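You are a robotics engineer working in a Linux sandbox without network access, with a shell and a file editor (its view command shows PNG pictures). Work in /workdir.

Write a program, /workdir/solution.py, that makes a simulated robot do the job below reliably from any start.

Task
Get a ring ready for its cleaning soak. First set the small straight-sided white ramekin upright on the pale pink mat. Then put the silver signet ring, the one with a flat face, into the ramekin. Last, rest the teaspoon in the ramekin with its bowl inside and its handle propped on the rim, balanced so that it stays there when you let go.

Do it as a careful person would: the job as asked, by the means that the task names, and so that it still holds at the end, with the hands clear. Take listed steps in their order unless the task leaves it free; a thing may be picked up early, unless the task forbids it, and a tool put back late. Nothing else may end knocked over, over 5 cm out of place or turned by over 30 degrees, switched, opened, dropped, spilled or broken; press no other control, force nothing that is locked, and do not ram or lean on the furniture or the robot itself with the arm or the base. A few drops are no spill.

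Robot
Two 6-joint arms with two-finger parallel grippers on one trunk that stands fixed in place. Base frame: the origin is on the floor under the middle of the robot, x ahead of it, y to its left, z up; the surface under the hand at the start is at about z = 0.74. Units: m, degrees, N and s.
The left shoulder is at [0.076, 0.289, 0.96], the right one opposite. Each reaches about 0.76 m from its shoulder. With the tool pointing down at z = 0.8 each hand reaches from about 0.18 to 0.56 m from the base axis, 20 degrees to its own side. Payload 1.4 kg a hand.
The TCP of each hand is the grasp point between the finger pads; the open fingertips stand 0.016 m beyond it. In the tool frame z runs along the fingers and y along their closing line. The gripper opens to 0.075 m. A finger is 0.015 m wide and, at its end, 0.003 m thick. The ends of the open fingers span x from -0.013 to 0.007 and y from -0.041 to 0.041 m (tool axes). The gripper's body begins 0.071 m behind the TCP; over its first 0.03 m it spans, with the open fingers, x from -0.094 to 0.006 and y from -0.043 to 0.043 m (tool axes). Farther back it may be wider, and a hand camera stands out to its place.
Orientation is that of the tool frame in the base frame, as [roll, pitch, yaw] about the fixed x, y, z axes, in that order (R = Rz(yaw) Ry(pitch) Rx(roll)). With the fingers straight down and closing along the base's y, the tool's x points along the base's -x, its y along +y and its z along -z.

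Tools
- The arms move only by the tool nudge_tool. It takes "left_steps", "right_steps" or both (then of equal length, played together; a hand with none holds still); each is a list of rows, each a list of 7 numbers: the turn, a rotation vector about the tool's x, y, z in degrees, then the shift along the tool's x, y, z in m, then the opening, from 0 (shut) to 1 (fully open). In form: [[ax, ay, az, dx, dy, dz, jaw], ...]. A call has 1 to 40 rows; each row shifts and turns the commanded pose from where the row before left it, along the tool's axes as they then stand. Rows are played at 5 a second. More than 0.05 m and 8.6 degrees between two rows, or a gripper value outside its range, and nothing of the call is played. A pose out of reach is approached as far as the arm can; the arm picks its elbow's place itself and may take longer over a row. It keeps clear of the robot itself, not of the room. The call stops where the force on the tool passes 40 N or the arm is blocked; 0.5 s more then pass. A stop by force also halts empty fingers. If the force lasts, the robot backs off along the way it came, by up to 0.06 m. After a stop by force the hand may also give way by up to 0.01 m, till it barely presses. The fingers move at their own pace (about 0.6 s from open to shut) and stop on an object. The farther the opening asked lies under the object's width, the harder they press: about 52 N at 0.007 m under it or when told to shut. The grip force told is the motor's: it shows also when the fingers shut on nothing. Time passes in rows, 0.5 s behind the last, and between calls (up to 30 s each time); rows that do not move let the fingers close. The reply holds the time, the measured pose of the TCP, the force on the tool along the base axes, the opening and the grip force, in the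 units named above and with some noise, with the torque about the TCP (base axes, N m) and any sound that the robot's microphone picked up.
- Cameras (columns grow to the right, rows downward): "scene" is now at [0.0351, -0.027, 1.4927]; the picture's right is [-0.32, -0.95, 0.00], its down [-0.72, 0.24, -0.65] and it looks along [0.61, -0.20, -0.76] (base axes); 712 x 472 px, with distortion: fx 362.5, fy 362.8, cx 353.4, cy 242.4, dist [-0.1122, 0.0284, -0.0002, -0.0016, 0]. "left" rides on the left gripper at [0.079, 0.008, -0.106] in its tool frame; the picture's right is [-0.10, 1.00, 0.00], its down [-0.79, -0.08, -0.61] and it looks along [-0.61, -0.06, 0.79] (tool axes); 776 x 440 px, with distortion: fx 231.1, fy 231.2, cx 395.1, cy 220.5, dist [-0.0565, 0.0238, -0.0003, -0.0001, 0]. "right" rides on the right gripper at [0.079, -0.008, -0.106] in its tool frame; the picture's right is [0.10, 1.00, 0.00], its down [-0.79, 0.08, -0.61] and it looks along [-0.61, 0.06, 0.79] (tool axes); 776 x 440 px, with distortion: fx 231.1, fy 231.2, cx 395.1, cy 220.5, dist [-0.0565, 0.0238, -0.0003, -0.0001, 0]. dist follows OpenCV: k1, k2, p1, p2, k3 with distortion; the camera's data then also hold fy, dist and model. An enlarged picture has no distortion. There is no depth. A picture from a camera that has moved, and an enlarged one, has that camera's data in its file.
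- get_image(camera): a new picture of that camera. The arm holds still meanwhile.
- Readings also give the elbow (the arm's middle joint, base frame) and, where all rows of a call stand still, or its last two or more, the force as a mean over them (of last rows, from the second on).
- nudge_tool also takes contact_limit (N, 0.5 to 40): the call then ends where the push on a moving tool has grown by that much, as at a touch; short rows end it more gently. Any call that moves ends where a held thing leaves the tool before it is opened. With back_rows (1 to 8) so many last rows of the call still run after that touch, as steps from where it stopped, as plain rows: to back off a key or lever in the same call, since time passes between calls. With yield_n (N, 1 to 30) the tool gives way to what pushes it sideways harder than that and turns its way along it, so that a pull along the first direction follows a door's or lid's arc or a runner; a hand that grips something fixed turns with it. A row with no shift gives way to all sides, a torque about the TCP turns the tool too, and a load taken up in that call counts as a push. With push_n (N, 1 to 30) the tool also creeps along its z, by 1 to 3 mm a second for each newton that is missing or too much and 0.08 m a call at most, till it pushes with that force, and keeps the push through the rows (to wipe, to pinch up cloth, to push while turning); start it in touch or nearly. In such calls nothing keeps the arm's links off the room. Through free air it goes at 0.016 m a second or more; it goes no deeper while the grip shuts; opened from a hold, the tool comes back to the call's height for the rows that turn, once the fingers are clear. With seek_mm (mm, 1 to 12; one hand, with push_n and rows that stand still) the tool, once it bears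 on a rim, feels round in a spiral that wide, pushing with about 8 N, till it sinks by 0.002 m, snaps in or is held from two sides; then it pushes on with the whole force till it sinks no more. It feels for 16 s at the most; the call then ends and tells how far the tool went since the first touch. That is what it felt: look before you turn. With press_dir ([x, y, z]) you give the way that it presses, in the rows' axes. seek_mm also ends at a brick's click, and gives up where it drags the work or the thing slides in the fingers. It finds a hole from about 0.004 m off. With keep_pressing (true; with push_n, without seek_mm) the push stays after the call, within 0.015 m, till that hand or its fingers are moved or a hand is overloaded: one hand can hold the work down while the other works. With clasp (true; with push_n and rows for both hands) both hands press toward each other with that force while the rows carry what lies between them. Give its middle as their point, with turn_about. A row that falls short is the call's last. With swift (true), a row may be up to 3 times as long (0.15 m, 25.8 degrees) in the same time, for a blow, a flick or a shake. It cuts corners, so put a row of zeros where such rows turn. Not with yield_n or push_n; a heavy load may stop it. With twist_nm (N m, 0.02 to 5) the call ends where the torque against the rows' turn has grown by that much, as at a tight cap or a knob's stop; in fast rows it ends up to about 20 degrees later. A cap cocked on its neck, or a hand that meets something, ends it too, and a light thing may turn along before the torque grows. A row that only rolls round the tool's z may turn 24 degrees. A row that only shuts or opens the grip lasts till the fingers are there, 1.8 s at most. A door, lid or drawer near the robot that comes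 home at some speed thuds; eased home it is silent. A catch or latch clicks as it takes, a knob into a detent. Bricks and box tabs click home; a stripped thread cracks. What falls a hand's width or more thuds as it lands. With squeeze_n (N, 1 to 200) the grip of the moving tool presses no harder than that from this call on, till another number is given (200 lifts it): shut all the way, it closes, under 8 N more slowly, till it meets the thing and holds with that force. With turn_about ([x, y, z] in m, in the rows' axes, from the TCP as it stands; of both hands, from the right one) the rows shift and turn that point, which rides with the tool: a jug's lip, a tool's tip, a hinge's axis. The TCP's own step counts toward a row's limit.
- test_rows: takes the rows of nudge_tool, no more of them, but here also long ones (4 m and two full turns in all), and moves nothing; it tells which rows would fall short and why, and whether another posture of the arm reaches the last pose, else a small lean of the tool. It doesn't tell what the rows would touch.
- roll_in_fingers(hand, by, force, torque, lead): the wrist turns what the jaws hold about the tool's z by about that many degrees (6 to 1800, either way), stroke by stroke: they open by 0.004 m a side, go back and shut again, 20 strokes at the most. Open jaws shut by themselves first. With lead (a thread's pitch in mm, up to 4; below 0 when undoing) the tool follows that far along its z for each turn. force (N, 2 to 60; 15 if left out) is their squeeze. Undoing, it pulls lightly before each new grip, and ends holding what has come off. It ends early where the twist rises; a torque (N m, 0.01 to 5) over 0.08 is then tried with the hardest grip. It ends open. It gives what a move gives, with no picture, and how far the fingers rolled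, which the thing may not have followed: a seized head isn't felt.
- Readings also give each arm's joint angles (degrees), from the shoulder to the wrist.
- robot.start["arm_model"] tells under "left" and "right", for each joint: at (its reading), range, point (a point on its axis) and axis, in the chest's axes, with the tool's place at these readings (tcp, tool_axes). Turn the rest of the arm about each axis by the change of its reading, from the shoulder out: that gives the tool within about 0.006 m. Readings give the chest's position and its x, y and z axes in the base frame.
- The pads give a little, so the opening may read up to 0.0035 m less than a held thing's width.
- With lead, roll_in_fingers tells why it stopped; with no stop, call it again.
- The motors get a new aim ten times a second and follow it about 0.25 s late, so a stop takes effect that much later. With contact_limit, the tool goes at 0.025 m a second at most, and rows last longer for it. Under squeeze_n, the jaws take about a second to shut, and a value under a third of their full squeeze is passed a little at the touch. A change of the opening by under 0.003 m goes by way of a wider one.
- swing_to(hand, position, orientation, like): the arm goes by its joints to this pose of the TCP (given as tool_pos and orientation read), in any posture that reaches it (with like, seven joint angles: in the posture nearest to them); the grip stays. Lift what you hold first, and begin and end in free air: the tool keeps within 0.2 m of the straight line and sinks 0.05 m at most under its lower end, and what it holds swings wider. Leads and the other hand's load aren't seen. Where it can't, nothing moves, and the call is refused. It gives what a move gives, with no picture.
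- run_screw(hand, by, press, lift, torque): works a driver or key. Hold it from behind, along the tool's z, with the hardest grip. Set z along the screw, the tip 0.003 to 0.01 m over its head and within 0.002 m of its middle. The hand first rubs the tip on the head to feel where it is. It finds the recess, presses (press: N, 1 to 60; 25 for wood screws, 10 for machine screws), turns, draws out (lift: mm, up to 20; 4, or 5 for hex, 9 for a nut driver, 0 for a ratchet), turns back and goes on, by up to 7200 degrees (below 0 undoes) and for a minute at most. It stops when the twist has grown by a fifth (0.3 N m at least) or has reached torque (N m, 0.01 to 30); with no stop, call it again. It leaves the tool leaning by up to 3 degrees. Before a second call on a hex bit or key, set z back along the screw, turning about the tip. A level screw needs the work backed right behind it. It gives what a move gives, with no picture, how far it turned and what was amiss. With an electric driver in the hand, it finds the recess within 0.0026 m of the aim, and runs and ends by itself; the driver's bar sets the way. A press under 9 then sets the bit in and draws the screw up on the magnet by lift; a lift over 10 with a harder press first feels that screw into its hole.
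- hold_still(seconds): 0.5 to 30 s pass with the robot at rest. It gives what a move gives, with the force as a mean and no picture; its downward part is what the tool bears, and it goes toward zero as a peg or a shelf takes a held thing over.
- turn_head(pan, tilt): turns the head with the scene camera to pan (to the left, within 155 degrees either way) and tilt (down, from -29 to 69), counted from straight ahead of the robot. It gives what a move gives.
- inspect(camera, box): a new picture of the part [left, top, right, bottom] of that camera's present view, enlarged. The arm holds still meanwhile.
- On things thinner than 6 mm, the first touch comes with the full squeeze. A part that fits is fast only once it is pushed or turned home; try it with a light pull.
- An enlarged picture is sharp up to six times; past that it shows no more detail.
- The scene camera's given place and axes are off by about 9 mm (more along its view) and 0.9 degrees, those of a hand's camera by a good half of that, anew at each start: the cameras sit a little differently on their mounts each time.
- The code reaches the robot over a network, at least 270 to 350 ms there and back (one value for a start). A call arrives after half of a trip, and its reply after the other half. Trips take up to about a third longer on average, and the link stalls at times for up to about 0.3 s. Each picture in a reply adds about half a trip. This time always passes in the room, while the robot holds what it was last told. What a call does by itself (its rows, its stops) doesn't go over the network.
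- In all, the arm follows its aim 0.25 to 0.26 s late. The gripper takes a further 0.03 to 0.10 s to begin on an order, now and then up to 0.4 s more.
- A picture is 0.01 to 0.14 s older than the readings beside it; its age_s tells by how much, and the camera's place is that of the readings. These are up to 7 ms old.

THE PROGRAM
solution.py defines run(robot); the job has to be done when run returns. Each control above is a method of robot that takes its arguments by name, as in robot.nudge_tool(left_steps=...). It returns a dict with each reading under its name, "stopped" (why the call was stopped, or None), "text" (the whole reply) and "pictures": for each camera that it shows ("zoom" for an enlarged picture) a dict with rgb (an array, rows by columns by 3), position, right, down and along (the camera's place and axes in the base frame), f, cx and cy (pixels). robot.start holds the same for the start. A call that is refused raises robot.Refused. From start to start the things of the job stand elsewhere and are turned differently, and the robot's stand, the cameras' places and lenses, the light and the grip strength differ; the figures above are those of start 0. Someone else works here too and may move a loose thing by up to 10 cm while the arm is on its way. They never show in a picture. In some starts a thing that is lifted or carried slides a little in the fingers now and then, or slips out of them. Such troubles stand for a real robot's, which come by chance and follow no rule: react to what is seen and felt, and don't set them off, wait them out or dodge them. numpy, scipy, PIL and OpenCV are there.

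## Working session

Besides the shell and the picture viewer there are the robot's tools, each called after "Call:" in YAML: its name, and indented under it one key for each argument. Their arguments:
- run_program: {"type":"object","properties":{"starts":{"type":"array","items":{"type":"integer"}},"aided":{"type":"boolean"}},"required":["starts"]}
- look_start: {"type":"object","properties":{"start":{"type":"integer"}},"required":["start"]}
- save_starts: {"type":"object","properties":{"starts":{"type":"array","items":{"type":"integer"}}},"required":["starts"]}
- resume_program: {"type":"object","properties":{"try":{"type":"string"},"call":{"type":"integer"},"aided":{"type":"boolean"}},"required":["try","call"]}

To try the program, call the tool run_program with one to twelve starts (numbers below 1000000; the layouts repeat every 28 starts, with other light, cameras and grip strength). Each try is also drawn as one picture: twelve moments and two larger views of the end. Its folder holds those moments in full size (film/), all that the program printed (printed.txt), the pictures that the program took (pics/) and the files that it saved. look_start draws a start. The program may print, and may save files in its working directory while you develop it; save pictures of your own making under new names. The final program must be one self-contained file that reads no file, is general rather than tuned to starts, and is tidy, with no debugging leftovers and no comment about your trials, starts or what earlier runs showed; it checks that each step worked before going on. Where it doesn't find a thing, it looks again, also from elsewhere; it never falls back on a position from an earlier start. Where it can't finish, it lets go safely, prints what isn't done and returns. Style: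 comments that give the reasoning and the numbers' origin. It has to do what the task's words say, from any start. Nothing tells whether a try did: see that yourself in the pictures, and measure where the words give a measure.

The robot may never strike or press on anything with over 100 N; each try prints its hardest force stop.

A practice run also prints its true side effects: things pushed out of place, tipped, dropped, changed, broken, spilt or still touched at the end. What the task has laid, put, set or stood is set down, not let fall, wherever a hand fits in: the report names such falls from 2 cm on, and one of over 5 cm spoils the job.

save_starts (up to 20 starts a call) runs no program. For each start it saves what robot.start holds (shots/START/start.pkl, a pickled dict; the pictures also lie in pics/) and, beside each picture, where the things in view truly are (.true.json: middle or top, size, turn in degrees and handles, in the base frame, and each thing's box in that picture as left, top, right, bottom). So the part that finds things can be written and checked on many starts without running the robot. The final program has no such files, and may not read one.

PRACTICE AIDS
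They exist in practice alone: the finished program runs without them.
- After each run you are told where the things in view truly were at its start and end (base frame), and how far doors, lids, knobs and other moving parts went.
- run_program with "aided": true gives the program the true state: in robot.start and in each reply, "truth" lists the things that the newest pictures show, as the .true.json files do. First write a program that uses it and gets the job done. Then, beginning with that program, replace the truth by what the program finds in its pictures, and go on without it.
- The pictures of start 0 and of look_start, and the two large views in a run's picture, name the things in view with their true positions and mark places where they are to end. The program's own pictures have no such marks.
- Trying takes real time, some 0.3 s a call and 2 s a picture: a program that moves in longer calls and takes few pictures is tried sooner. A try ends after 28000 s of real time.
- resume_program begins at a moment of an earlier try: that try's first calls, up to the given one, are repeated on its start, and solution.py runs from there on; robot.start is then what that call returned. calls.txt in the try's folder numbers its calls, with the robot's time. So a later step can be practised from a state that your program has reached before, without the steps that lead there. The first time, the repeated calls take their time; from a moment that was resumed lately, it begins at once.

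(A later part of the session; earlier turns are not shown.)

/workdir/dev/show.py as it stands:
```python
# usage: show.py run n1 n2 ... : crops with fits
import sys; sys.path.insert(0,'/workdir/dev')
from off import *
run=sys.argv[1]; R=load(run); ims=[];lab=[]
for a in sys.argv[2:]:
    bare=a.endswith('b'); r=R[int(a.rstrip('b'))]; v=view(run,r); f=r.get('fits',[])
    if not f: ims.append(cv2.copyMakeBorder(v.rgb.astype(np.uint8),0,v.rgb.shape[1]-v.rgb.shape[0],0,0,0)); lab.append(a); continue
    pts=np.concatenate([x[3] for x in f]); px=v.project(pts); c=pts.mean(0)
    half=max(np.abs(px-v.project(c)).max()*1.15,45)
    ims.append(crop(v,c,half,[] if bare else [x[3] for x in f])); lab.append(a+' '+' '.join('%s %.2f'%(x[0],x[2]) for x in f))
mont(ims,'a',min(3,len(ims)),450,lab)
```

Call:
run_program:
  starts: [16,25,28,33,45,54,30,35,34,51]
  aided: true

```text
start 16: the program ran to its end; ended at 184 s after 102 calls; force stops 0; side effects: none; picture: runs/025_start16/film.png
truly, at the start (base frame, m): bead dish middle [0.333, 0.038, 0.761], turned -164.0 degrees; pink bead mat middle [0.338, -0.248, 0.742], turned 88.0 degrees; silver signet ring middle [0.377, 0.143, 0.748], turned 53.0 degrees; bead spoon middle [0.631, 0.128, 0.747], turned -155.0 degrees; long ruler middle [0.27, 0.118, 0.745], turned 95.0 degrees; blue bead mat middle [0.308, 0.118, 0.742], turned 89.0 degrees; spring bead stopper middle [0.367, 0.2, 0.749], turned 90.0 degrees; spring bead stopper middle [0.367, 0.26, 0.749], turned 90.0 degrees; short ruler middle [0.25, -0.236, 0.745], turned 88.0 degrees; purple bracelet middle [0.58, 0.345, 0.852], turned 90.0 degrees; far bead box lid middle [0.629, -0.06, 0.778], turned to -0.0 degrees (shut 0.0, open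 115.0); far bead box middle [0.629, -0.059, 0.758], turned 90.0 degrees; bracelet arm middle [0.58, 0.32, 0.81], turned 90.0 degrees; silver disc earring middle [0.319, -0.459, 1.134], turned 90.0 degrees; wire script pendant middle [0.316, -0.481, 1.108], turned 90.0 degrees; near bead box lid middle [0.657, -0.248, 0.778], turned to -0.0 degrees (shut 0.0, open 115.0)
truly, at the end (base frame, m): bead dish middle [0.361, -0.228, 0.761], turned 166.0 degrees; pink bead mat middle [0.338, -0.248, 0.742], turned 89.0 degrees; silver signet ring middle [0.361, -0.229, 0.756], turned 8.0 degrees; bead spoon middle [0.398, -0.219, 0.778], turned -164.0 degrees; short ruler middle [0.25, -0.235, 0.745], turned 88.0 degrees; spring bead stopper middle [0.366, 0.261, 0.749], turned 90.0 degrees; measuring jug middle [0.41, 0.59, 0.812], turned 30.0 degrees; silver loop earring middle [0.353, -0.407, 1.122], turned 90.0 degrees; spring bead stopper middle [0.366, 0.201, 0.749], turned 90.0 degrees; long ruler middle [0.27, 0.119, 0.745], turned 95.0 degrees; silver disc earring middle [0.319, -0.459, 1.134], turned 90.0 degrees; blue bead mat middle [0.308, 0.118, 0.742], turned 89.0 degrees; wire script pendant middle [0.316, -0.481, 1.108], turned 90.0 degrees; branch earring stand middle [0.282, -0.487, 0.966], turned 90.0 degrees; beaded tassel earring middle [0.291, -0.511, 0.832], turned 90.0 degrees
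truly, parts that move: far bead box lid turns from 0 (shut) to 115 (open) degrees: -0 at the start, -0 to -0 on the way, -0 at the end; near bead box lid turns from 0 (shut) to 115 (open) degrees: -0 at the start, -0 to -0 on the way, -0 at the end; silver link turns from 0 (shut) to 75 (open) degrees: -0.1 at the start, -0.1 to -0.1 on the way, -0.1 at the end; silver link turns from 0 (shut) to 75 (open) degrees: 0 at the start, 0 to 0 on the way, 0 at the end; silver link turns from 0 (shut) to 75 (open) degrees: -0 at the start, -0 to -0 on the way, -0 at the end; silver link turns from 0 (shut) to 75 (open) degrees: -0.1 at the start, -0.1 to -0.1 on the way, -0.1 at the end
Done: the ramekin is on the pink mat, with the ring in it and the spoon propped on its rim.

start 25: the program ran to its end; ended at 198 s after 111 calls; force stops 0; side effects: none; picture: runs/025_start25/film.png
truly, at the start (base frame, m): bead dish middle [0.386, 0.056, 0.761], turned 135.0 degrees; pink bead mat middle [0.388, -0.198, 0.742], turned 88.0 degrees; silver signet ring middle [0.37, 0.194, 0.748], turned 159.0 degrees; bead spoon middle [0.578, 0.209, 0.747], turned -101.0 degrees; long ruler middle [0.32, 0.168, 0.745], turned 95.0 degrees; blue bead mat middle [0.358, 0.168, 0.742], turned 89.0 degrees; short ruler middle [0.3, -0.186, 0.745], turned 88.0 degrees; spring bead stopper middle [0.417, 0.25, 0.749], turned 90.0 degrees; spring bead stopper middle [0.417, 0.31, 0.749], turned 90.0 degrees; silver loop earring middle [0.403, -0.357, 1.122], turned 90.0 degrees; silver disc earring middle [0.369, -0.409, 1.134], turned 90.0 degrees; wire script pendant middle [0.366, -0.431, 1.108], turned 90.0 degrees; purple bracelet middle [0.63, 0.395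, 0.852], turned 90.0 degrees; beaded tassel earring middle [0.341, -0.461, 0.832], turned 90.0 degrees
truly, at the end (base frame, m): bead dish middle [0.389, -0.178, 0.761], turned 152.0 degrees; pink bead mat middle [0.388, -0.198, 0.742], turned 89.0 degrees; silver signet ring middle [0.389, -0.178, 0.756], turned 159.0 degrees; bead spoon middle [0.426, -0.171, 0.779], turned -162.0 degrees; short ruler middle [0.3, -0.185, 0.745], turned 88.0 degrees; long ruler middle [0.32, 0.168, 0.745], turned 95.0 degrees; spring bead stopper middle [0.417, 0.31, 0.749], turned 90.0 degrees; spring bead stopper middle [0.417, 0.25, 0.749], turned 90.0 degrees; blue bead mat middle [0.358, 0.168, 0.742], turned 89.0 degrees; silver loop earring middle [0.403, -0.357, 1.122], turned 90.0 degrees; silver disc earring middle [0.369, -0.409, 1.134], turned 90.0 degrees; wire script pendant middle [0.366, -0.431, 1.108], turned 90.0 degrees; branch earring stand middle [0.332, -0.437, 0.966], turned 90.0 degrees; beaded tassel earring middle [0.341, -0.461, 0.832], turned 90.0 degrees; measuring jug middle [0.46, 0.64, 0.812], turned 30.0 degrees
truly, parts that move: rear top drawer slides from 0 (shut) to 305 (open) mm: 0 at the start, 0 to 0 on the way, 0 at the end
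Looking again, as the ring is not where it was.
Done: the ramekin is on the pink mat, with the ring in it and the spoon propped on its rim.

start 28: the program ran to its end; ended at 281 s after 156 calls; force stops 0; side effects: none; picture: runs/025_start28/film.png
truly, at the start (base frame, m): bead dish middle [0.469, -0.054, 0.761], turned 84.0 degrees; pink bead mat middle [0.438, -0.298, 0.742], turned 89.0 degrees; silver signet ring middle [0.428, 0.15, 0.748], turned -99.0 degrees; bead spoon middle [0.668, 0.096, 0.747], turned 158.0 degrees; long ruler middle [0.37, 0.068, 0.745], turned 95.0 degrees; blue bead mat middle [0.408, 0.068, 0.742], turned 89.0 degrees; short ruler middle [0.35, -0.285, 0.745], turned 88.0 degrees; spring bead stopper middle [0.467, 0.15, 0.749], turned 90.0 degrees; spring bead stopper middle [0.467, 0.21, 0.749], turned 90.0 degrees; silver loop earring middle [0.453, -0.456, 1.122], turned 90.0 degrees; silver disc earring middle [0.419, -0.509, 1.134], turned 90.0 degrees; wire script pendant middle [0.416, -0.531, 1.108], turned 90.0 degrees; purple bracelet middle [0.68, 0.295, 0.852], turned 90.0 degrees; beaded tassel earring middle [0.392, -0.561, 0.832], turned 90.0 degrees; bracelet arm middle [0.68, 0.27, 0.81], turned 90.0 degrees; branch earring stand middle [0.382, -0.536, 0.966], turned 90.0 degrees
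truly, at the end (base frame, m): bead dish middle [0.437, -0.274, 0.761], turned 128.0 degrees; pink bead mat middle [0.438, -0.298, 0.742], turned 89.0 degrees; silver signet ring middle [0.434, -0.275, 0.756], turned 83.0 degrees; bead spoon middle [0.474, -0.274, 0.778], turned -180.0 degrees; short ruler middle [0.35, -0.285, 0.745], turned 88.0 degrees; measuring jug middle [0.51, 0.54, 0.812], turned 30.0 degrees
truly, parts that move: far bead box lid turns from 0 (shut) to 115 (open) degrees: -0 at the start, -0 to -0 on the way, -0 at the end; rear top drawer slides from 0 (shut) to 305 (open) mm: 0 at the start, 0 to 0 on the way, 0 at the end; near bead box lid turns from 0 (shut) to 115 (open) degrees: -0 at the start, -0 to -0 on the way, -0 at the end; rear middle drawer slides from 0 (shut) to 305 (open) mm: 0 at the start, 0 to 0 on the way, 0 at the end; silver link turns from 0 (shut) to 75 (open) degrees: 0 at the start, 0 to 0 on the way, 0 at the end; silver link turns from 0 (shut) to 75 (open) degrees: -0.1 at the start, -0.1 to -0.1 on the way, -0.1 at the end; silver link turns from 0 (shut) to 75 (open) degrees: -0 at the start, -0 to -0 on the way, -0 at the end
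Looking again, as the right arm stopped (stopped in row 17 (right hand): the held thing left the tool; the commanded pose is now the measured one).
Looking again, as the spoon is not where it was.
Looking again, as the right arm stopped (stopped in row 10 (right hand): the held thing left the tool; the commanded pose is now the measured one).
Done: the ramekin is on the pink mat, with the ring in it and the spoon propped on its rim.

start 33: the program ran to its end; ended at 206 s after 111 calls; force stops 0; side effects: none; picture: runs/025_start33/film.png
truly, at the start (base frame, m): bead dish middle [0.46, -0.035, 0.761], turned -166.0 degrees; pink bead mat middle [0.438, -0.298, 0.742], turned 88.0 degrees; silver signet ring middle [0.423, 0.105, 0.748], turned 56.0 degrees; bead spoon middle [0.659, 0.081, 0.747], turned -81.0 degrees; short ruler middle [0.35, -0.286, 0.745], turned 88.0 degrees; long ruler middle [0.37, 0.068, 0.745], turned 95.0 degrees; blue bead mat middle [0.408, 0.068, 0.742], turned 89.0 degrees; spring bead stopper middle [0.467, 0.15, 0.749], turned 90.0 degrees; silver loop earring middle [0.453, -0.457, 1.122], turned 90.0 degrees; spring bead stopper middle [0.467, 0.21, 0.749], turned 90.0 degrees; silver disc earring middle [0.419, -0.509, 1.134], turned 90.0 degrees; wire script pendant middle [0.416, -0.531, 1.108], turned 90.0 degrees; beaded tassel earring middle [0.391, -0.561, 0.832], turned 90.0 degrees; branch earring stand middle [0.382, -0.537, 0.966], turned 90.0 degrees; rear top drawer middle [0.426, -0.399, 0.609], slid to 0.0 (shut 0.0, open 0.305); far bead box lid middle [0.729, -0.11, 0.778], turned to -0.0 degrees (shut 0.0, open 115.0)
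truly, at the end (base frame, m): bead dish middle [0.438, -0.278, 0.761], turned -121.0 degrees; pink bead mat middle [0.438, -0.298, 0.742], turned 89.0 degrees; silver signet ring middle [0.437, -0.279, 0.756], turned 10.0 degrees; bead spoon middle [0.477, -0.279, 0.779], turned 177.0 degrees; short ruler middle [0.35, -0.286, 0.745], turned 88.0 degrees; measuring jug middle [0.51, 0.54, 0.812], turned 30.0 degrees; long ruler middle [0.37, 0.068, 0.745], turned 95.0 degrees; spring bead stopper middle [0.467, 0.21, 0.749], turned 90.0 degrees
truly, parts that move: rear top drawer slides from 0 (shut) to 305 (open) mm: 0 at the start, 0 to 0 on the way, 0 at the end; far bead box lid turns from 0 (shut) to 115 (open) degrees: -0 at the start, -0 to -0 on the way, -0 at the end; near bead box lid turns from 0 (shut) to 115 (open) degrees: -0 at the start, -0 to -0 on the way, -0 at the end; rear middle drawer slides from 0 (shut) to 305 (open) mm: 0 at the start, 0 to 0 on the way, 0 at the end; silver link turns from 0 (shut) to 75 (open) degrees: -0.1 at the start, -0.1 to -0.1 on the way, -0.1 at the end; silver link turns from 0 (shut) to 75 (open) degrees: 0 at the start, 0 to 0 on the way, 0 at the end; silver link turns from 0 (shut) to 75 (open) degrees: -0 at the start, -0 to -0 on the way, -0 at the end
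Looking again, as the spoon is not where it was.
Done: the ramekin is on the pink mat, with the ring in it and the spoon propped on its rim.

start 45: the program ran to its end; ended at 238 s after 136 calls; force stops 0; side effects: none; picture: runs/025_start45/film.png
truly, at the start (base frame, m): bead dish middle [0.412, -0.034, 0.761], turned -164.0 degrees; pink bead mat middle [0.388, -0.298, 0.742], turned 89.0 degrees; silver signet ring middle [0.374, 0.078, 0.748], turned 101.0 degrees; bead spoon middle [0.662, 0.095, 0.747], turned -171.0 degrees; short ruler middle [0.3, -0.285, 0.745], turned 88.0 degrees; long ruler middle [0.32, 0.068, 0.745], turned 95.0 degrees; blue bead mat middle [0.358, 0.068, 0.742], turned 89.0 degrees; spring bead stopper middle [0.417, 0.15, 0.749], turned 90.0 degrees; spring bead stopper middle [0.417, 0.21, 0.749], turned 90.0 degrees; far bead box lid middle [0.679, -0.11, 0.778], turned to -0.0 degrees (shut 0.0, open 115.0); far bead box middle [0.679, -0.109, 0.758], turned 90.0 degrees
truly, at the end (base frame, m): bead dish middle [0.391, -0.279, 0.761], turned -149.0 degrees; pink bead mat middle [0.388, -0.298, 0.742], turned 89.0 degrees; silver signet ring middle [0.38, -0.28, 0.756], turned 102.0 degrees; bead spoon middle [0.43, -0.279, 0.779], turned -179.0 degrees; short ruler middle [0.3, -0.285, 0.745], turned 88.0 degrees; measuring jug middle [0.46, 0.54, 0.812], turned 30.0 degrees; long ruler middle [0.32, 0.068, 0.745], turned 95.0 degrees; spring bead stopper middle [0.417, 0.21, 0.749], turned 90.0 degrees; blue bead mat middle [0.358, 0.068, 0.742], turned 89.0 degrees; ultrasonic cleaner cord middle [0.289, 0.765, 0.755]; cleaner lid middle [0.441, 0.72, 0.857], turned to -0.0 degrees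 (shut 0.0, open 100.0); spring bead stopper middle [0.417, 0.15, 0.749], turned 90.0 degrees
truly, parts that move: far bead box lid turns from 0 (shut) to 115 (open) degrees: -0 at the start, -0 to -0 on the way, -0 at the end; near bead box lid turns from 0 (shut) to 115 (open) degrees: -0 at the start, -0 to -0 on the way, -0 at the end; rear top drawer slides from 0 (shut) to 305 (open) mm: 0 at the start, 0 to 0 on the way, 0 at the end; rear middle drawer slides from 0 (shut) to 305 (open) mm: 0 at the start, 0 to 0 on the way, 0 at the end; silver link turns from 0 (shut) to 75 (open) degrees: 0 at the start, 0 to 0 on the way, 0 at the end; silver link turns from 0 (shut) to 75 (open) degrees: -0.1 at the start, -0.1 to -0.1 on the way, -0.1 at the end; silver link turns from 0 (shut) to 75 (open) degrees: 0 at the start, 0 to 0 on the way, 0 at the end; silver link turns from 0 (shut) to 75 (open) degrees: -0 at the start, -0 to -0 on the way, -0 at the end
Looking again, as the spoon is not where it was.
Done: the ramekin is on the pink mat, with the ring in it and the spoon propped on its rim.

start 54: the program ran to its end; ended at 179 s after 102 calls; force stops 0; side effects: none; picture: runs/025_start54/film.png
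truly, at the start (base frame, m): bead dish middle [0.343, 0.06, 0.763], turned -56.0 degrees; pink bead mat middle [0.368, -0.204, 0.742], turned 179.0 degrees; silver signet ring middle [0.448, 0.122, 0.748], turned 153.0 degrees; bead spoon middle [0.658, 0.159, 0.747], turned 30.0 degrees; long ruler middle [0.32, 0.118, 0.745], turned 95.0 degrees; blue bead mat middle [0.358, 0.118, 0.742], turned 89.0 degrees; spring bead stopper middle [0.417, 0.2, 0.749], turned 90.0 degrees; spring bead stopper middle [0.417, 0.26, 0.749], turned 90.0 degrees; short ruler middle [0.357, -0.292, 0.745], turned 179.0 degrees; silver loop earring middle [0.403, -0.407, 1.122], turned 90.0 degrees; purple bracelet middle [0.63, 0.345, 0.852], turned 90.0 degrees; silver disc earring middle [0.369, -0.459, 1.134], turned 90.0 degrees; wire script pendant middle [0.366, -0.481, 1.108], turned 90.0 degrees
truly, at the end (base frame, m): bead dish middle [0.368, -0.184, 0.761], turned -72.0 degrees; pink bead mat middle [0.368, -0.204, 0.742], turned 179.0 degrees; silver signet ring middle [0.364, -0.187, 0.756], turned 120.0 degrees; bead spoon middle [0.404, -0.174, 0.778], turned -163.0 degrees; short ruler middle [0.357, -0.292, 0.745], turned 179.0 degrees; spring bead stopper middle [0.417, 0.26, 0.749], turned 90.0 degrees; measuring jug middle [0.46, 0.59, 0.812], turned 30.0 degrees; long ruler middle [0.32, 0.118, 0.745], turned 95.0 degrees; silver loop earring middle [0.403, -0.407, 1.122], turned 90.0 degrees; spring bead stopper middle [0.417, 0.2, 0.749], turned 90.0 degrees; blue bead mat middle [0.358, 0.118, 0.742], turned 89.0 degrees; silver disc earring middle [0.369, -0.459, 1.134], turned 90.0 degrees; wire script pendant middle [0.366, -0.481, 1.108], turned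 90.0 degrees; branch earring stand middle [0.332, -0.487, 0.966], turned 90.0 degrees
truly, parts that move: rear top drawer slides from 0 (shut) to 305 (open) mm: 0 at the start, 0 to 0 on the way, 0 at the end
Done: the ramekin is on the pink mat, with the ring in it and the spoon propped on its rim.

start 30: the program ran to its end; ended at 298 s after 168 calls; force stops 0; side effects: none; picture: runs/025_start30/film.png
truly, at the start (base frame, m): bead dish middle [0.427, -0.029, 0.761], turned 173.0 degrees; pink bead mat middle [0.388, -0.248, 0.742], turned 89.0 degrees; silver signet ring middle [0.438, 0.044, 0.748], turned -180.0 degrees; bead spoon middle [0.645, 0.119, 0.747], turned -123.0 degrees; short ruler middle [0.3, -0.235, 0.745], turned 88.0 degrees; long ruler middle [0.32, 0.118, 0.745], turned 95.0 degrees; blue bead mat middle [0.358, 0.118, 0.742], turned 89.0 degrees; silver loop earring middle [0.403, -0.406, 1.122], turned 90.0 degrees; spring bead stopper middle [0.417, 0.2, 0.749], turned 90.0 degrees; spring bead stopper middle [0.417, 0.26, 0.749], turned 90.0 degrees; silver disc earring middle [0.369, -0.459, 1.134], turned 90.0 degrees; wire script pendant middle [0.366, -0.481, 1.108], turned 90.0 degrees; beaded tassel earring middle [0.342, -0.511, 0.832], turned 90.0 degrees; far bead box lid middle [0.679, -0.06, 0.778], turned to -0.0 degrees (shut 0.0, open 115.0); branch earring stand middle [0.332, -0.486, 0.966], turned 90.0 degrees; rear top drawer middle [0.377, -0.349, 0.609], slid to 0.0 (shut 0.0, open 0.305)
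truly, at the end (base frame, m): bead dish middle [0.392, -0.228, 0.761], turned 168.0 degrees; pink bead mat middle [0.388, -0.248, 0.742], turned 89.0 degrees; silver signet ring middle [0.388, -0.228, 0.756], turned 148.0 degrees; bead spoon middle [0.432, -0.218, 0.779], turned -166.0 degrees; short ruler middle [0.3, -0.235, 0.745], turned 88.0 degrees; spring bead stopper middle [0.417, 0.26, 0.749], turned 90.0 degrees; measuring jug middle [0.46, 0.59, 0.812], turned 30.0 degrees; long ruler middle [0.32, 0.118, 0.745], turned 95.0 degrees; spring bead stopper middle [0.417, 0.2, 0.749], turned 90.0 degrees; silver loop earring middle [0.403, -0.406, 1.122], turned 90.0 degrees; blue bead mat middle [0.358, 0.118, 0.742], turned 89.0 degrees; silver disc earring middle [0.369, -0.459, 1.134], turned 90.0 degrees; wire script pendant middle [0.366, -0.481, 1.108], turned 90.0 degrees
truly, parts that move: far bead box lid turns from 0 (shut) to 115 (open) degrees: -0 at the start, -0 to -0 on the way, -0 at the end; rear top drawer slides from 0 (shut) to 305 (open) mm: 0 at the start, 0 to 0 on the way, 0 at the end; silver link turns from 0 (shut) to 75 (open) degrees: -0.1 at the start, -0.1 to -0.1 on the way, -0.1 at the end; near bead box lid turns from 0 (shut) to 115 (open) degrees: -0 at the start, -0 to -0 on the way, -0 at the end
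Looking again, as the left arm stopped (stopped in row 9 (left hand): the held thing left the tool; the commanded pose is now the measured one).
Looking again, as the left arm stopped (stopped in row 7 (left hand): the held thing left the tool; the commanded pose is now the measured one).
Done: the ramekin is on the pink mat, with the ring in it and the spoon propped on its rim.

start 35: the program ran to its end; ended at 225 s after 121 calls; force stops 0; side effects: none; picture: runs/025_start35/film.png
truly, at the start (base frame, m): bead dish middle [0.407, -0.024, 0.761], turned 169.0 degrees; pink bead mat middle [0.388, -0.298, 0.742], turned 89.0 degrees; silver signet ring middle [0.44, 0.053, 0.748], turned 156.0 degrees; bead spoon middle [0.626, 0.082, 0.747], turned -60.0 degrees; long ruler middle [0.32, 0.068, 0.745], turned 95.0 degrees; blue bead mat middle [0.358, 0.068, 0.742], turned 89.0 degrees; spring bead stopper middle [0.417, 0.15, 0.749], turned 90.0 degrees; short ruler middle [0.3, -0.285, 0.745], turned 88.0 degrees; spring bead stopper middle [0.417, 0.21, 0.749], turned 90.0 degrees; silver loop earring middle [0.403, -0.456, 1.122], turned 90.0 degrees; purple bracelet middle [0.63, 0.295, 0.852], turned 90.0 degrees; silver disc earring middle [0.369, -0.509, 1.134], turned 90.0 degrees; bracelet arm middle [0.63, 0.27, 0.81], turned 90.0 degrees; wire script pendant middle [0.366, -0.531, 1.108], turned 90.0 degrees; far bead box lid middle [0.679, -0.11, 0.778], turned to -0.0 degrees (shut 0.0, open 115.0); beaded tassel earring middle [0.342, -0.561, 0.832], turned 90.0 degrees
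truly, at the end (base frame, m): bead dish middle [0.412, -0.269, 0.761], turned 171.0 degrees; pink bead mat middle [0.388, -0.298, 0.742], turned 89.0 degrees; silver signet ring middle [0.409, -0.272, 0.756], turned 112.0 degrees; bead spoon middle [0.449, -0.268, 0.779], turned -178.0 degrees; short ruler middle [0.3, -0.285, 0.745], turned 88.0 degrees; measuring jug middle [0.46, 0.54, 0.812], turned 30.0 degrees; spring bead stopper middle [0.417, 0.21, 0.749], turned 90.0 degrees; long ruler middle [0.32, 0.068, 0.745], turned 95.0 degrees; blue bead mat middle [0.358, 0.068, 0.742], turned 89.0 degrees; spring bead stopper middle [0.417, 0.15, 0.749], turned 90.0 degrees
truly, parts that move: far bead box lid turns from 0 (shut) to 115 (open) degrees: -0 at the start, -0 to -0 on the way, -0 at the end; rear top drawer slides from 0 (shut) to 305 (open) mm: 0 at the start, 0 to 0 on the way, 0 at the end
Looking again, as the left arm stopped (stopped in row 10 (left hand): the held thing left the tool; the commanded pose is now the measured one).
Done: the ramekin is on the pink mat, with the ring in it and the spoon propped on its rim.

start 34: the program ran to its end; ended at 596 s after 363 calls; force stops 0; side effects: none; picture: runs/025_start34/film.png
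truly, at the start (base frame, m): bead dish middle [0.219, 0.201, 0.763], turned 152.0 degrees; pink bead mat middle [0.414, 0.064, 0.742], turned 133.0 degrees; silver signet ring middle [0.224, 0.336, 0.748], turned -143.0 degrees; bead spoon middle [0.342, 0.564, 0.747], turned -137.0 degrees; short ruler middle [0.344, 0.01, 0.745], turned 133.0 degrees; blue bead mat middle [0.134, 0.301, 0.742], turned 134.0 degrees; long ruler middle [0.107, 0.275, 0.745], turned 140.0 degrees; silver loop earring middle [0.537, -0.038, 1.122], turned 135.0 degrees; silver disc earring middle [0.55, -0.099, 1.134], turned 135.0 degrees; far bead box lid middle [0.487, 0.402, 0.778], turned to -0.0 degrees (shut 0.0, open 115.0); wire script pendant middle [0.564, -0.117, 1.108], turned 135.0 degrees; purple bracelet middle [0.166, 0.654, 0.852], turned 135.0 degrees; far bead box middle [0.487, 0.403, 0.758], turned 135.0 degrees; beaded tassel earring middle [0.567, -0.155, 0.832], turned 135.0 degrees; branch earring stand middle [0.543, -0.145, 0.966], turned 135.0 degrees; bracelet arm middle [0.184, 0.636, 0.81], turned 135.0 degrees
truly, at the end (base frame, m): bead dish middle [0.396, 0.074, 0.761], turned 109.0 degrees; pink bead mat middle [0.414, 0.064, 0.742], turned 133.0 degrees; silver signet ring middle [0.164, 0.361, 0.748], turned -159.0 degrees; bead spoon middle [0.342, 0.564, 0.747], turned -137.0 degrees; short ruler middle [0.335, 0.002, 0.745], turned 126.0 degrees; blue bead mat middle [0.134, 0.301, 0.742], turned 134.0 degrees; long ruler middle [0.107, 0.275, 0.745], turned 140.0 degrees; spring bead stopper middle [0.118, 0.401, 0.749], turned 135.0 degrees; grey bead middle [0.462, 0.268, 0.748], turned -134.0 degrees; grey bead middle [0.456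, 0.275, 0.748], turned 169.0 degrees; grey bead middle [0.449, 0.283, 0.748], turned -97.0 degrees; grey bead middle [0.396, 0.321, 0.748], turned 163.0 degrees; grey bead middle [0.39, 0.328, 0.748], turned 151.0 degrees; navy blue bead middle [0.352, 0.379, 0.748], turned 67.0 degrees; grey bead middle [0.463, 0.283, 0.748], turned 127.0 degrees; grey bead middle [0.456, 0.29, 0.748], turned -32.0 degrees
truly, parts that move: far bead box lid turns from 0 (shut) to 115 (open) degrees: -0 at the start, -0 to -0 on the way, -0 at the end; rear top drawer slides from 0 (shut) to 305 (open) mm: 0 at the start, 0 to 0 on the way, 0 at the end; near bead box lid turns from 0 (shut) to 115 (open) degrees: -0 at the start, -0 to -0 on the way, -0 at the end; silver link turns from 0 (shut) to 75 (open) degrees: 0 at the start, 0 to 0 on the way, 0 at the end; silver link turns from 0 (shut) to 75 (open) degrees: -0 at the start, -0 to -0 on the way, -0 at the end; silver link turns from 0 (shut) to 75 (open) degrees: -0.1 at the start, -0.1 to -0.1 on the way, -0.1 at the end; red link turns from 0 (shut) to 75 (open) degrees: 0 at the start, 0 to 0 on the way, 0 at the end; red link turns from 0 (shut) to 75 (open) degrees: 0 at the start, 0 to 0 on the way, 0 at the end
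Looking again, as the ring is not where it was.
Looking again, as the ring is not to be seen.
Looking again, as the ring is not to be seen.
Looking again, as the ring is not to be seen.
Looking again, as the right arm stopped (stopped in row 1 (right hand): the held thing left the tool; the commanded pose is now the measured one).
Looking again, as the ring is not to be seen.
Looking again, as the ring is not to be seen.
Looking again, as the ring is not to be seen.
Looking again, as the ring is not to be seen.
Looking again, as the ring is not to be seen.
Looking again, as the right arm stopped (stopped in row 1 (right hand): the held thing left the tool; the commanded pose is now the measured one).
CRASH Traceback (most recent call last):
  File "/workdir/dev/spy.py", line 82, in run
    try: run0(R())
         ~~~~^^^^^
  File "solution.py", line 1188, in run
    if job.next_step():
       ~~~~~~~~~~~~~^^
  File "/workdir/dev/spy.py", line 35, in g
    if before: before(*a, **k)
               ~~~~~~^^^^^^^^^
  File "/workdir/dev/spy.py", line 80, in count
    if S['rounds'] > G.get('_ROUNDS', 99): raise RuntimeError('round limit of the trial')
                                           ^^^^^^^^^^^^^^^^^^^^^^^^^^^^^^^^^^^^^^^^^^^^^^
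RuntimeError: round limit of the trial

start 51: the program ran to its end; ended at 184 s after 99 calls; force stops 0; side effects: none; picture: runs/025_start51/film.png
truly, at the start (base frame, m): bead dish middle [0.432, -0.08, 0.761], turned 90.0 degrees; pink bead mat middle [0.438, -0.298, 0.742], turned 88.0 degrees; silver signet ring middle [0.504, -0.027, 0.748], turned -46.0 degrees; bead spoon middle [0.581, 0.221, 0.747], turned -83.0 degrees; long ruler middle [0.37, 0.068, 0.745], turned 95.0 degrees; blue bead mat middle [0.408, 0.068, 0.742], turned 89.0 degrees; spring bead stopper middle [0.467, 0.15, 0.749], turned 90.0 degrees; spring bead stopper middle [0.467, 0.21, 0.749], turned 90.0 degrees; short ruler middle [0.35, -0.286, 0.745], turned 88.0 degrees; silver loop earring middle [0.453, -0.457, 1.122], turned 90.0 degrees; silver disc earring middle [0.419, -0.509, 1.134], turned 90.0 degrees; wire script pendant middle [0.416, -0.531, 1.108], turned 90.0 degrees; purple bracelet middle [0.68, 0.295, 0.852], turned 90.0 degrees; bracelet arm middle [0.68, 0.27, 0.81], turned 90.0 degrees; beaded tassel earring middle [0.391, -0.561, 0.832], turned 90.0 degrees
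truly, at the end (base frame, m): bead dish middle [0.441, -0.279, 0.761], turned 32.0 degrees; pink bead mat middle [0.438, -0.298, 0.742], turned 89.0 degrees; silver signet ring middle [0.431, -0.277, 0.756], turned -49.0 degrees; bead spoon middle [0.478, -0.28, 0.778], turned 179.0 degrees; short ruler middle [0.35, -0.286, 0.745], turned 88.0 degrees; measuring jug middle [0.51, 0.54, 0.812], turned 30.0 degrees; long ruler middle [0.369, 0.068, 0.745], turned 95.0 degrees
truly, parts that move: far bead box lid turns from 0 (shut) to 115 (open) degrees: -0 at the start, -0 to -0 on the way, -0 at the end; rear top drawer slides from 0 (shut) to 305 (open) mm: 0 at the start, 0 to 0 on the way, 0 at the end; near bead box lid turns from 0 (shut) to 115 (open) degrees: -0 at the start, -0 to -0 on the way, -0 at the end; silver link turns from 0 (shut) to 75 (open) degrees: 0 at the start, 0 to 0 on the way, 0 at the end; silver link turns from 0 (shut) to 75 (open) degrees: 0 at the start, 0 to 0 on the way, 0 at the end; silver link turns from 0 (shut) to 75 (open) degrees: -0.1 at the start, -0.1 to -0.1 on the way, -0.1 at the end
Done: the ramekin is on the pink mat, with the ring in it and the spoon propped on its rim.
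```

```bash
cd /workdir; grep -n "TRANSFER\|SETBACK\|TRUE\|ROUTE\|DRAG\|BENCH\|anywhere ring 0.[3-9]\|pic .* \(left\|right\)" runs/025_start34/out.txt | cut -c1-140 | sed -n 1,75p
```

```text
1:    0 c0       TRUE ramekin (0.219, 0.201, 0.763) 152.0 3
2:    0 c0       TRUE ring (0.224, 0.336, 0.748) -143.0 0
3:    0 c0       TRUE spoon (0.342, 0.564, 0.747) -137.0 0
7:    9 c4 BENCH 275 (124.2 227.9 744.0 | 44 0 0) (405.3 72.8 744.0 | 134 0 0)
13:    9 c5 TRANSFER ramekin (210.6 209.3 744.0 | 0 0 0)
14:    9 c5   ROUTE ramekin ('right', 'hold', '(33.0 -0.0 14.0 | 90 20 0)', 'goal', '(385.3 82.8 744.0 | 315 0 0)')
17:   17 c8   pic 2 right 
22:   21 c11   pic 3 right 
24:   24 c12       TRUE ramekin (0.219, 0.201, 0.763) 152.0 2
26:   25 c13       TRUE ramekin (0.216, 0.202, 0.763) 155.0 0
29:   30 c14       TRUE ramekin (0.393, 0.073, 0.8) 110.0 2
31:   30 c15   pic 4 right 
33:   32 c16       TRUE ramekin (0.392, 0.071, 0.766) 109.0 2
35:   34 c17       TRUE ramekin (0.392, 0.071, 0.763) 109.0 2
36:   35 c18       TRUE ramekin (0.396, 0.075, 0.763) 109.0 2
39:   38 c21       TRUE ramekin (0.396, 0.074, 0.761) 109.0 0
46:   46 c25 BENCH 275 (124.3 227.3 744.0 | 44 0 0) (405.4 72.4 744.0 | 134 0 0)
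56:   46 c28   anywhere ring 0.73 (214.7 343.6 744.0 | 0 0 0) 0.34 (211.1 185.4 744.0 | 0 0 0)
58:   46 c28 TRANSFER ring (214.7 343.6 744.0 | 0 0 0)
59:   46 c28   ROUTE ring None
60:   46 c28   ROUTE ring ('left', 'hold', '(-5.8 0.0 2.9 | -0 -35 0)', 'goal', '(267.1 262.5 744.0 | 300 0 0)')
63:   56 c31   pic 9 left 
67:   60 c33       TRUE ring (0.164, 0.361, 0.748) -159.0 0
69:   60 c34   pic 10 left 
71:   60 c34   SETBACK in confirm the ring is not where it was
76:   68 c38 BENCH 275 (125.6 308.7 744.0 | 134 0 0) (405.4 72.5 744.0 | 134 0 0)
86:   68 c41   anywhere ring 0.34 (210.3 186.1 744.0 | 0 0 0) 0.29 (289.6 528.4 744.0 | 0 0 0)
88:   68 c42   anywhere ring 0.33 (210.0 186.1 744.0 | 0 0 0) 0.32 (266.8 91.6 744.0 | 0 0 0)
94:   68 c45   anywhere ring 0.34 (210.8 185.3 744.0 | 0 0 0) 0.31 (400.0 -55.5 744.0 | 0 0 0)
98:   68 c47   anywhere ring 0.32 (399.4 -55.5 744.0 | 0 0 0) 0.22 (317.7 228.7 744.0 | 0 0 0)
104:   68 c50   anywhere ring 0.38 (400.5 -55.6 744.0 | 0 0 0) 0.25 (498.8 -108.8 744.0 | 0 0 0)
111:   85 c55   pic 26 left 
115:   90 c57   anywhere ring 0.33 (385.4 350.5 744.0 | 0 0 0) 0.33 (267.9 95.3 744.0 | 0 0 0)
118:   95 c60   pic 27 left 
122:  100 c62   anywhere ring 0.38 (266.9 93.3 744.0 | 0 0 0) 0.37 (212.3 191.1 744.0 | 0 0 0)
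125:  107 c65   pic 28 left 
129:  114 c67   anywhere ring 0.34 (403.2 -52.3 744.0 | 0 0 0) 0.25 (329.2 25.0 744.0 | 0 0 0)
130:  114 c67   SETBACK in next_step the ring is not to be seen
134:  121 c71 BENCH 275 (124.5 306.6 744.0 | 134 0 0) (404.5 70.4 744.0 | 134 0 0)
144:  121 c74   anywhere ring 0.35 (209.5 184.0 744.0 | 0 0 0) 0.27 (382.5 330.8 744.0 | 0 0 0)
146:  121 c75   anywhere ring 0.33 (209.2 183.7 744.0 | 0 0 0) 0.32 (461.5 378.0 744.0 | 0 0 0)
152:  121 c78   anywhere ring 0.34 (399.4 -57.9 744.0 | 0 0 0) 0.33 (209.2 183.7 744.0 | 0 0 0)
154:  121 c79   anywhere ring 0.31 (462.2 378.0 744.0 | 0 0 0) 0.27 (475.9 393.0 744.0 | 0 0 0)
156:  121 c80   anywhere ring 0.32 (399.2 -57.9 744.0 | 0 0 0) 0.22 (437.1 -218.9 744.0 | 0 0 0)
169:  140 c88   pic 44 left 
173:  146 c90   anywhere ring 0.35 (267.0 91.5 744.0 | 0 0 0) 0.29 (286.3 525.7 744.0 | 0 0 0)
176:  152 c93   pic 45 left 
180:  159 c95   anywhere ring 0.37 (265.8 89.4 744.0 | 0 0 0) 0.36 (211.9 188.5 744.0 | 0 0 0)
183:  167 c98   pic 46 left 
187:  175 c100   anywhere ring 0.33 (402.7 -54.4 744.0 | 0 0 0) 0.25 (329.1 22.1 744.0 | 0 0 0)
188:  175 c100   SETBACK in next_step the ring is not to be seen
192:  185 c104 BENCH 275 (127.7 309.7 744.0 | 134 0 0) (407.6 73.3 744.0 | 134 0 0)
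202:  185 c107   anywhere ring 0.34 (211.9 187.2 744.0 | 0 0 0) 0.25 (319.7 230.1 744.0 | 0 0 0)
204:  185 c108   anywhere ring 0.35 (212.8 187.3 744.0 | 0 0 0) 0.33 (268.4 92.4 744.0 | 0 0 0)
206:  185 c109   anywhere ring 0.31 (268.4 92.4 744.0 | 0 0 0) 0.26 (510.7 458.7 744.0 | 0 0 0)
210:  185 c111   anywhere ring 0.37 (439.8 -216.8 744.0 | 0 0 0) 0.35 (212.8 187.3 744.0 | 0 0 0)
214:  185 c113   anywhere ring 0.30 (403.6 -54.0 744.0 | 0 0 0) 0.18 (623.5 202.4 744.0 | 0 0 0)
227:  202 c121   pic 62 left 
231:  206 c123   anywhere ring 0.31 (269.5 93.9 744.0 | 0 0 0) 0.27 (289.5 527.4 744.0 | 0 0 0)
234:  209 c126   pic 63 left 
238:  213 c128   anywhere ring 0.40 (214.6 191.8 744.0 | 0 0 0) 0.38 (269.5 93.3 744.0 | 0 0 0)
241:  218 c131   pic 64 left 
245:  223 c133   anywhere ring 0.34 (405.4 -51.5 744.0 | 0 0 0) 0.25 (331.4 25.8 744.0 | 0 0 0)
246:  223 c133   SETBACK in next_step the ring is not to be seen
249:  228 c136 BENCH 275 (125.4 308.7 744.0 | 134 0 0) (405.1 72.3 744.0 | 134 0 0)
259:  228 c139   anywhere ring 0.35 (210.7 186.0 744.0 | 0 0 0) 0.28 (289.4 528.6 744.0 | 0 0 0)
261:  228 c140   anywhere ring 0.34 (210.4 186.4 744.0 | 0 0 0) 0.31 (266.3 91.6 744.0 | 0 0 0)
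263:  228 c141   anywhere ring 0.30 (713.8 356.5 744.0 | 0 0 0) 0.29 (460.7 378.7 744.0 | 0 0 0)
267:  228 c143   anywhere ring 0.34 (210.4 186.4 744.0 | 0 0 0) 0.30 (266.3 91.6 744.0 | 0 0 0)
271:  228 c145   anywhere ring 0.30 (399.2 -55.9 744.0 | 0 0 0) 0.22 (317.7 228.9 744.0 | 0 0 0)
277:  228 c148   anywhere ring 0.42 (399.8 -55.5 744.0 | 0 0 0) 0.28 (500.8 -107.1 744.0 | 0 0 0)
283:  228 c150 TRANSFER ring (399.8 -55.5 744.0 | 0 0 0)
284:  228 c150   ROUTE ring ('right', 'hold', '(3.6 -2.1 2.5 | -30 25 0)', 'goal', '(386.8 82.1 752.0 | 75 0 0)')
287:  249 c153   pic 80 right 
292:  253 c156   pic 81 right 
```

View /workdir/runs/025_start34/film.png

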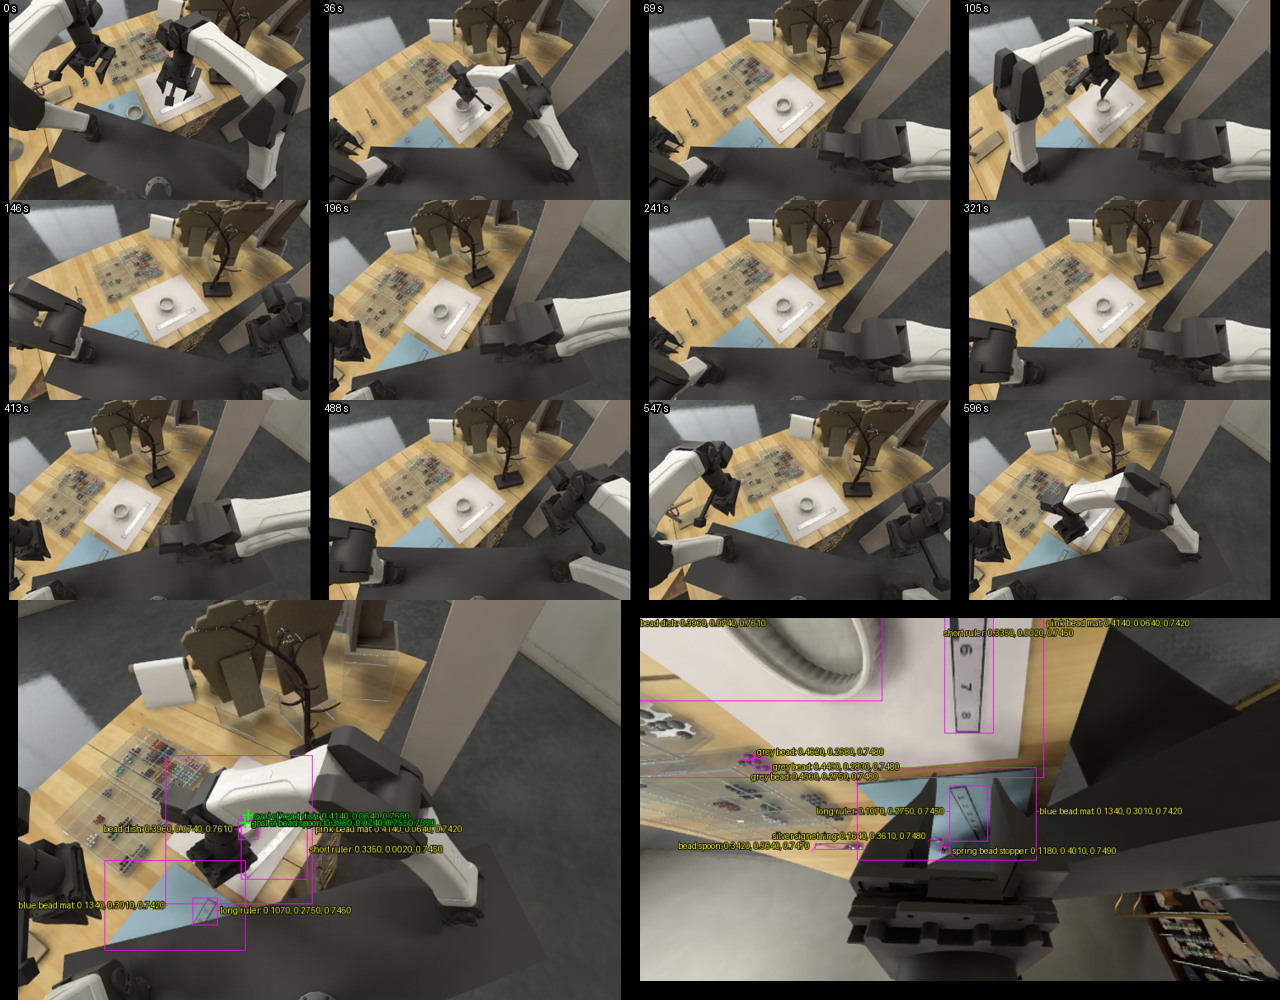

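```bash
cd /workdir; sed -n 283,305p runs/025_start34/out.txt | cut -c1-150; python3 dev/show.py 025_start34 10b 26 27 80 81 80b; cat dev/margins.py | head -30
```

```text
  228 c150 TRANSFER ring (399.8 -55.5 744.0 | 0 0 0)
  228 c150   ROUTE ring ('right', 'hold', '(3.6 -2.1 2.5 | -30 25 0)', 'goal', '(386.8 82.1 752.0 | 75 0 0)')
  247 c151   move right (352.9 -92.3 919.2 | -30 12 -0) err (-1.2 0.1 -0.8 | -0 -0 -0) F [-7.2, -4.6, -2.4] w 0.0749
  249 c152   move right (404.1 -55.7 801.8 | -30 25 0) err (0.8 1.9 -0.2 | 0 -0 0) F [-1.3, -2.2, 2.2] w 0.0749
  249 c153   pic 80 right 
  249 c153   locate right 93 shift [-6.4  4.  -1.7] skew [ 1.8  0.  -3.1]
  249 c153   fit ring 0.40 (401.8 -53.7 744.0 | 0 0 0)
  251 c154   grip 0.042 -> 0.0417 (404.3 -56.4 803.4 | -30 25 1)
  253 c155   move right (405.6 -56.1 766.3 | -30 25 0) err (0.3 -0.3 -0.7 | 0 -0 0) F [-0.5, 0.4, 2.0] w 0.0417
  253 c156   pic 81 right 
  253 c156   fit ring 0.36 (400.8 -53.2 744.0 | 0 0 0)
  255 c157   move right (403.7 -56.4 753.7 | -30 25 -0) err (-0.7 -1.0 -1.9 | -0 -0 -0) F [-0.5, -0.1, 1.0] w 0.0417
  255 c157   settled err (-0.7 -1.0 7.1 | -0 -0 -0)
  257 c159   touched (403.8 -56.0 747.4 | -30 25 -0) err (-0.6 -0.7 0.8 | -0 -0 -0) F [-0.1, 0.4, 4.4]
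  259 c160   TEXT stopped in row 1 (right hand): the held thing left the tool; the commanded pose is now the measured one
  259 c160   SETBACK in grip the right arm stopped (stopped in row 1 (right hand): the held thing left the tool; the commanded pose is now the measure
  261 c161   grip 0.042 -> 0.0423 (407.8 -54.7 749.4 | -30 26 0)
  263 c162   move right (407.2 -54.9 817.4 | -30 26 0) err (-0.6 -0.2 -1.6 | 0 -0 -0) F [0.4, -0.9, -2.2] w 0.0423
  265 c163   move right (352.5 -93.6 917.8 | -30 13 -0) err (-1.6 -1.2 -2.2 | 0 -0 -0) F [0.3, -0.5, -2.6] w 0.0423
  271 c164   move right (80.8 -173.1 956.4 | 80 0 0) err (-0.8 3.6 1.4 | -0 0 0) F [0.8, 2.0, 2.2] w 0.0197
  272 c166   pic 82 scene 
  272 c166 BENCH 275 (125.5 308.8 744.0 | 134 0 0) (405.2 72.3 744.0 | 134 0 0)
  272 c167   pic 83 scene zoom
import sys,glob; sys.path.insert(0,'/workdir/dev')
from off import *
rng=np.random.default_rng(0); S={}
for run in sys.argv[1:]:
    run=run[5:]
    for r in load(run):
        if r['name'].split()[0] not in('left','right'): continue
        for nm,pose,sc,_ in r.get('fits',[])[:1]:
            th={'ramekin':P.RAMEKIN,'ring':P.RING,'spoon2':P.SPOON}.get(nm)
            if th is None or sc<0.3 or r['cam'][2][2]>0.86: continue
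            v=view(run,r); kind=nm+(' held' if nm=='ramekin' and r['cam'][3]<0.029 else ' first' if r['cam'][3]>0.07 else ' second')
            bad=[]
            for k in range(3):
                a=rng.uniform(0,6.28); d=rng.uniform(0.035,0.08); q=pose+np.r_[d*np.cos(a),d*np.sin(a),0,0,0,0]
                ch=P.Chart(v,q,0.15,q[2]+th.shape.level)
                parts=[p for p in th.shape.parts if ch.seen[ch.trace(P.place(q,p[0]))[0]].mean()>0.4]
                if parts: bad.append(ch.near(th.shape._replace(parts=parts),q,0.0045 if 'second' in kind else 0.016)[1])
            S.setdefault(kind,[[],[]]); S[kind][0].append(sc); S[kind][1]+=bad
for k,(g,b) in sorted(S.items()): print(k,len(g),'good',np.percentile(g,[0,5,25,50]).round(2),'bad',np.percentile(b,[50,90,97,100]).round(2))
```

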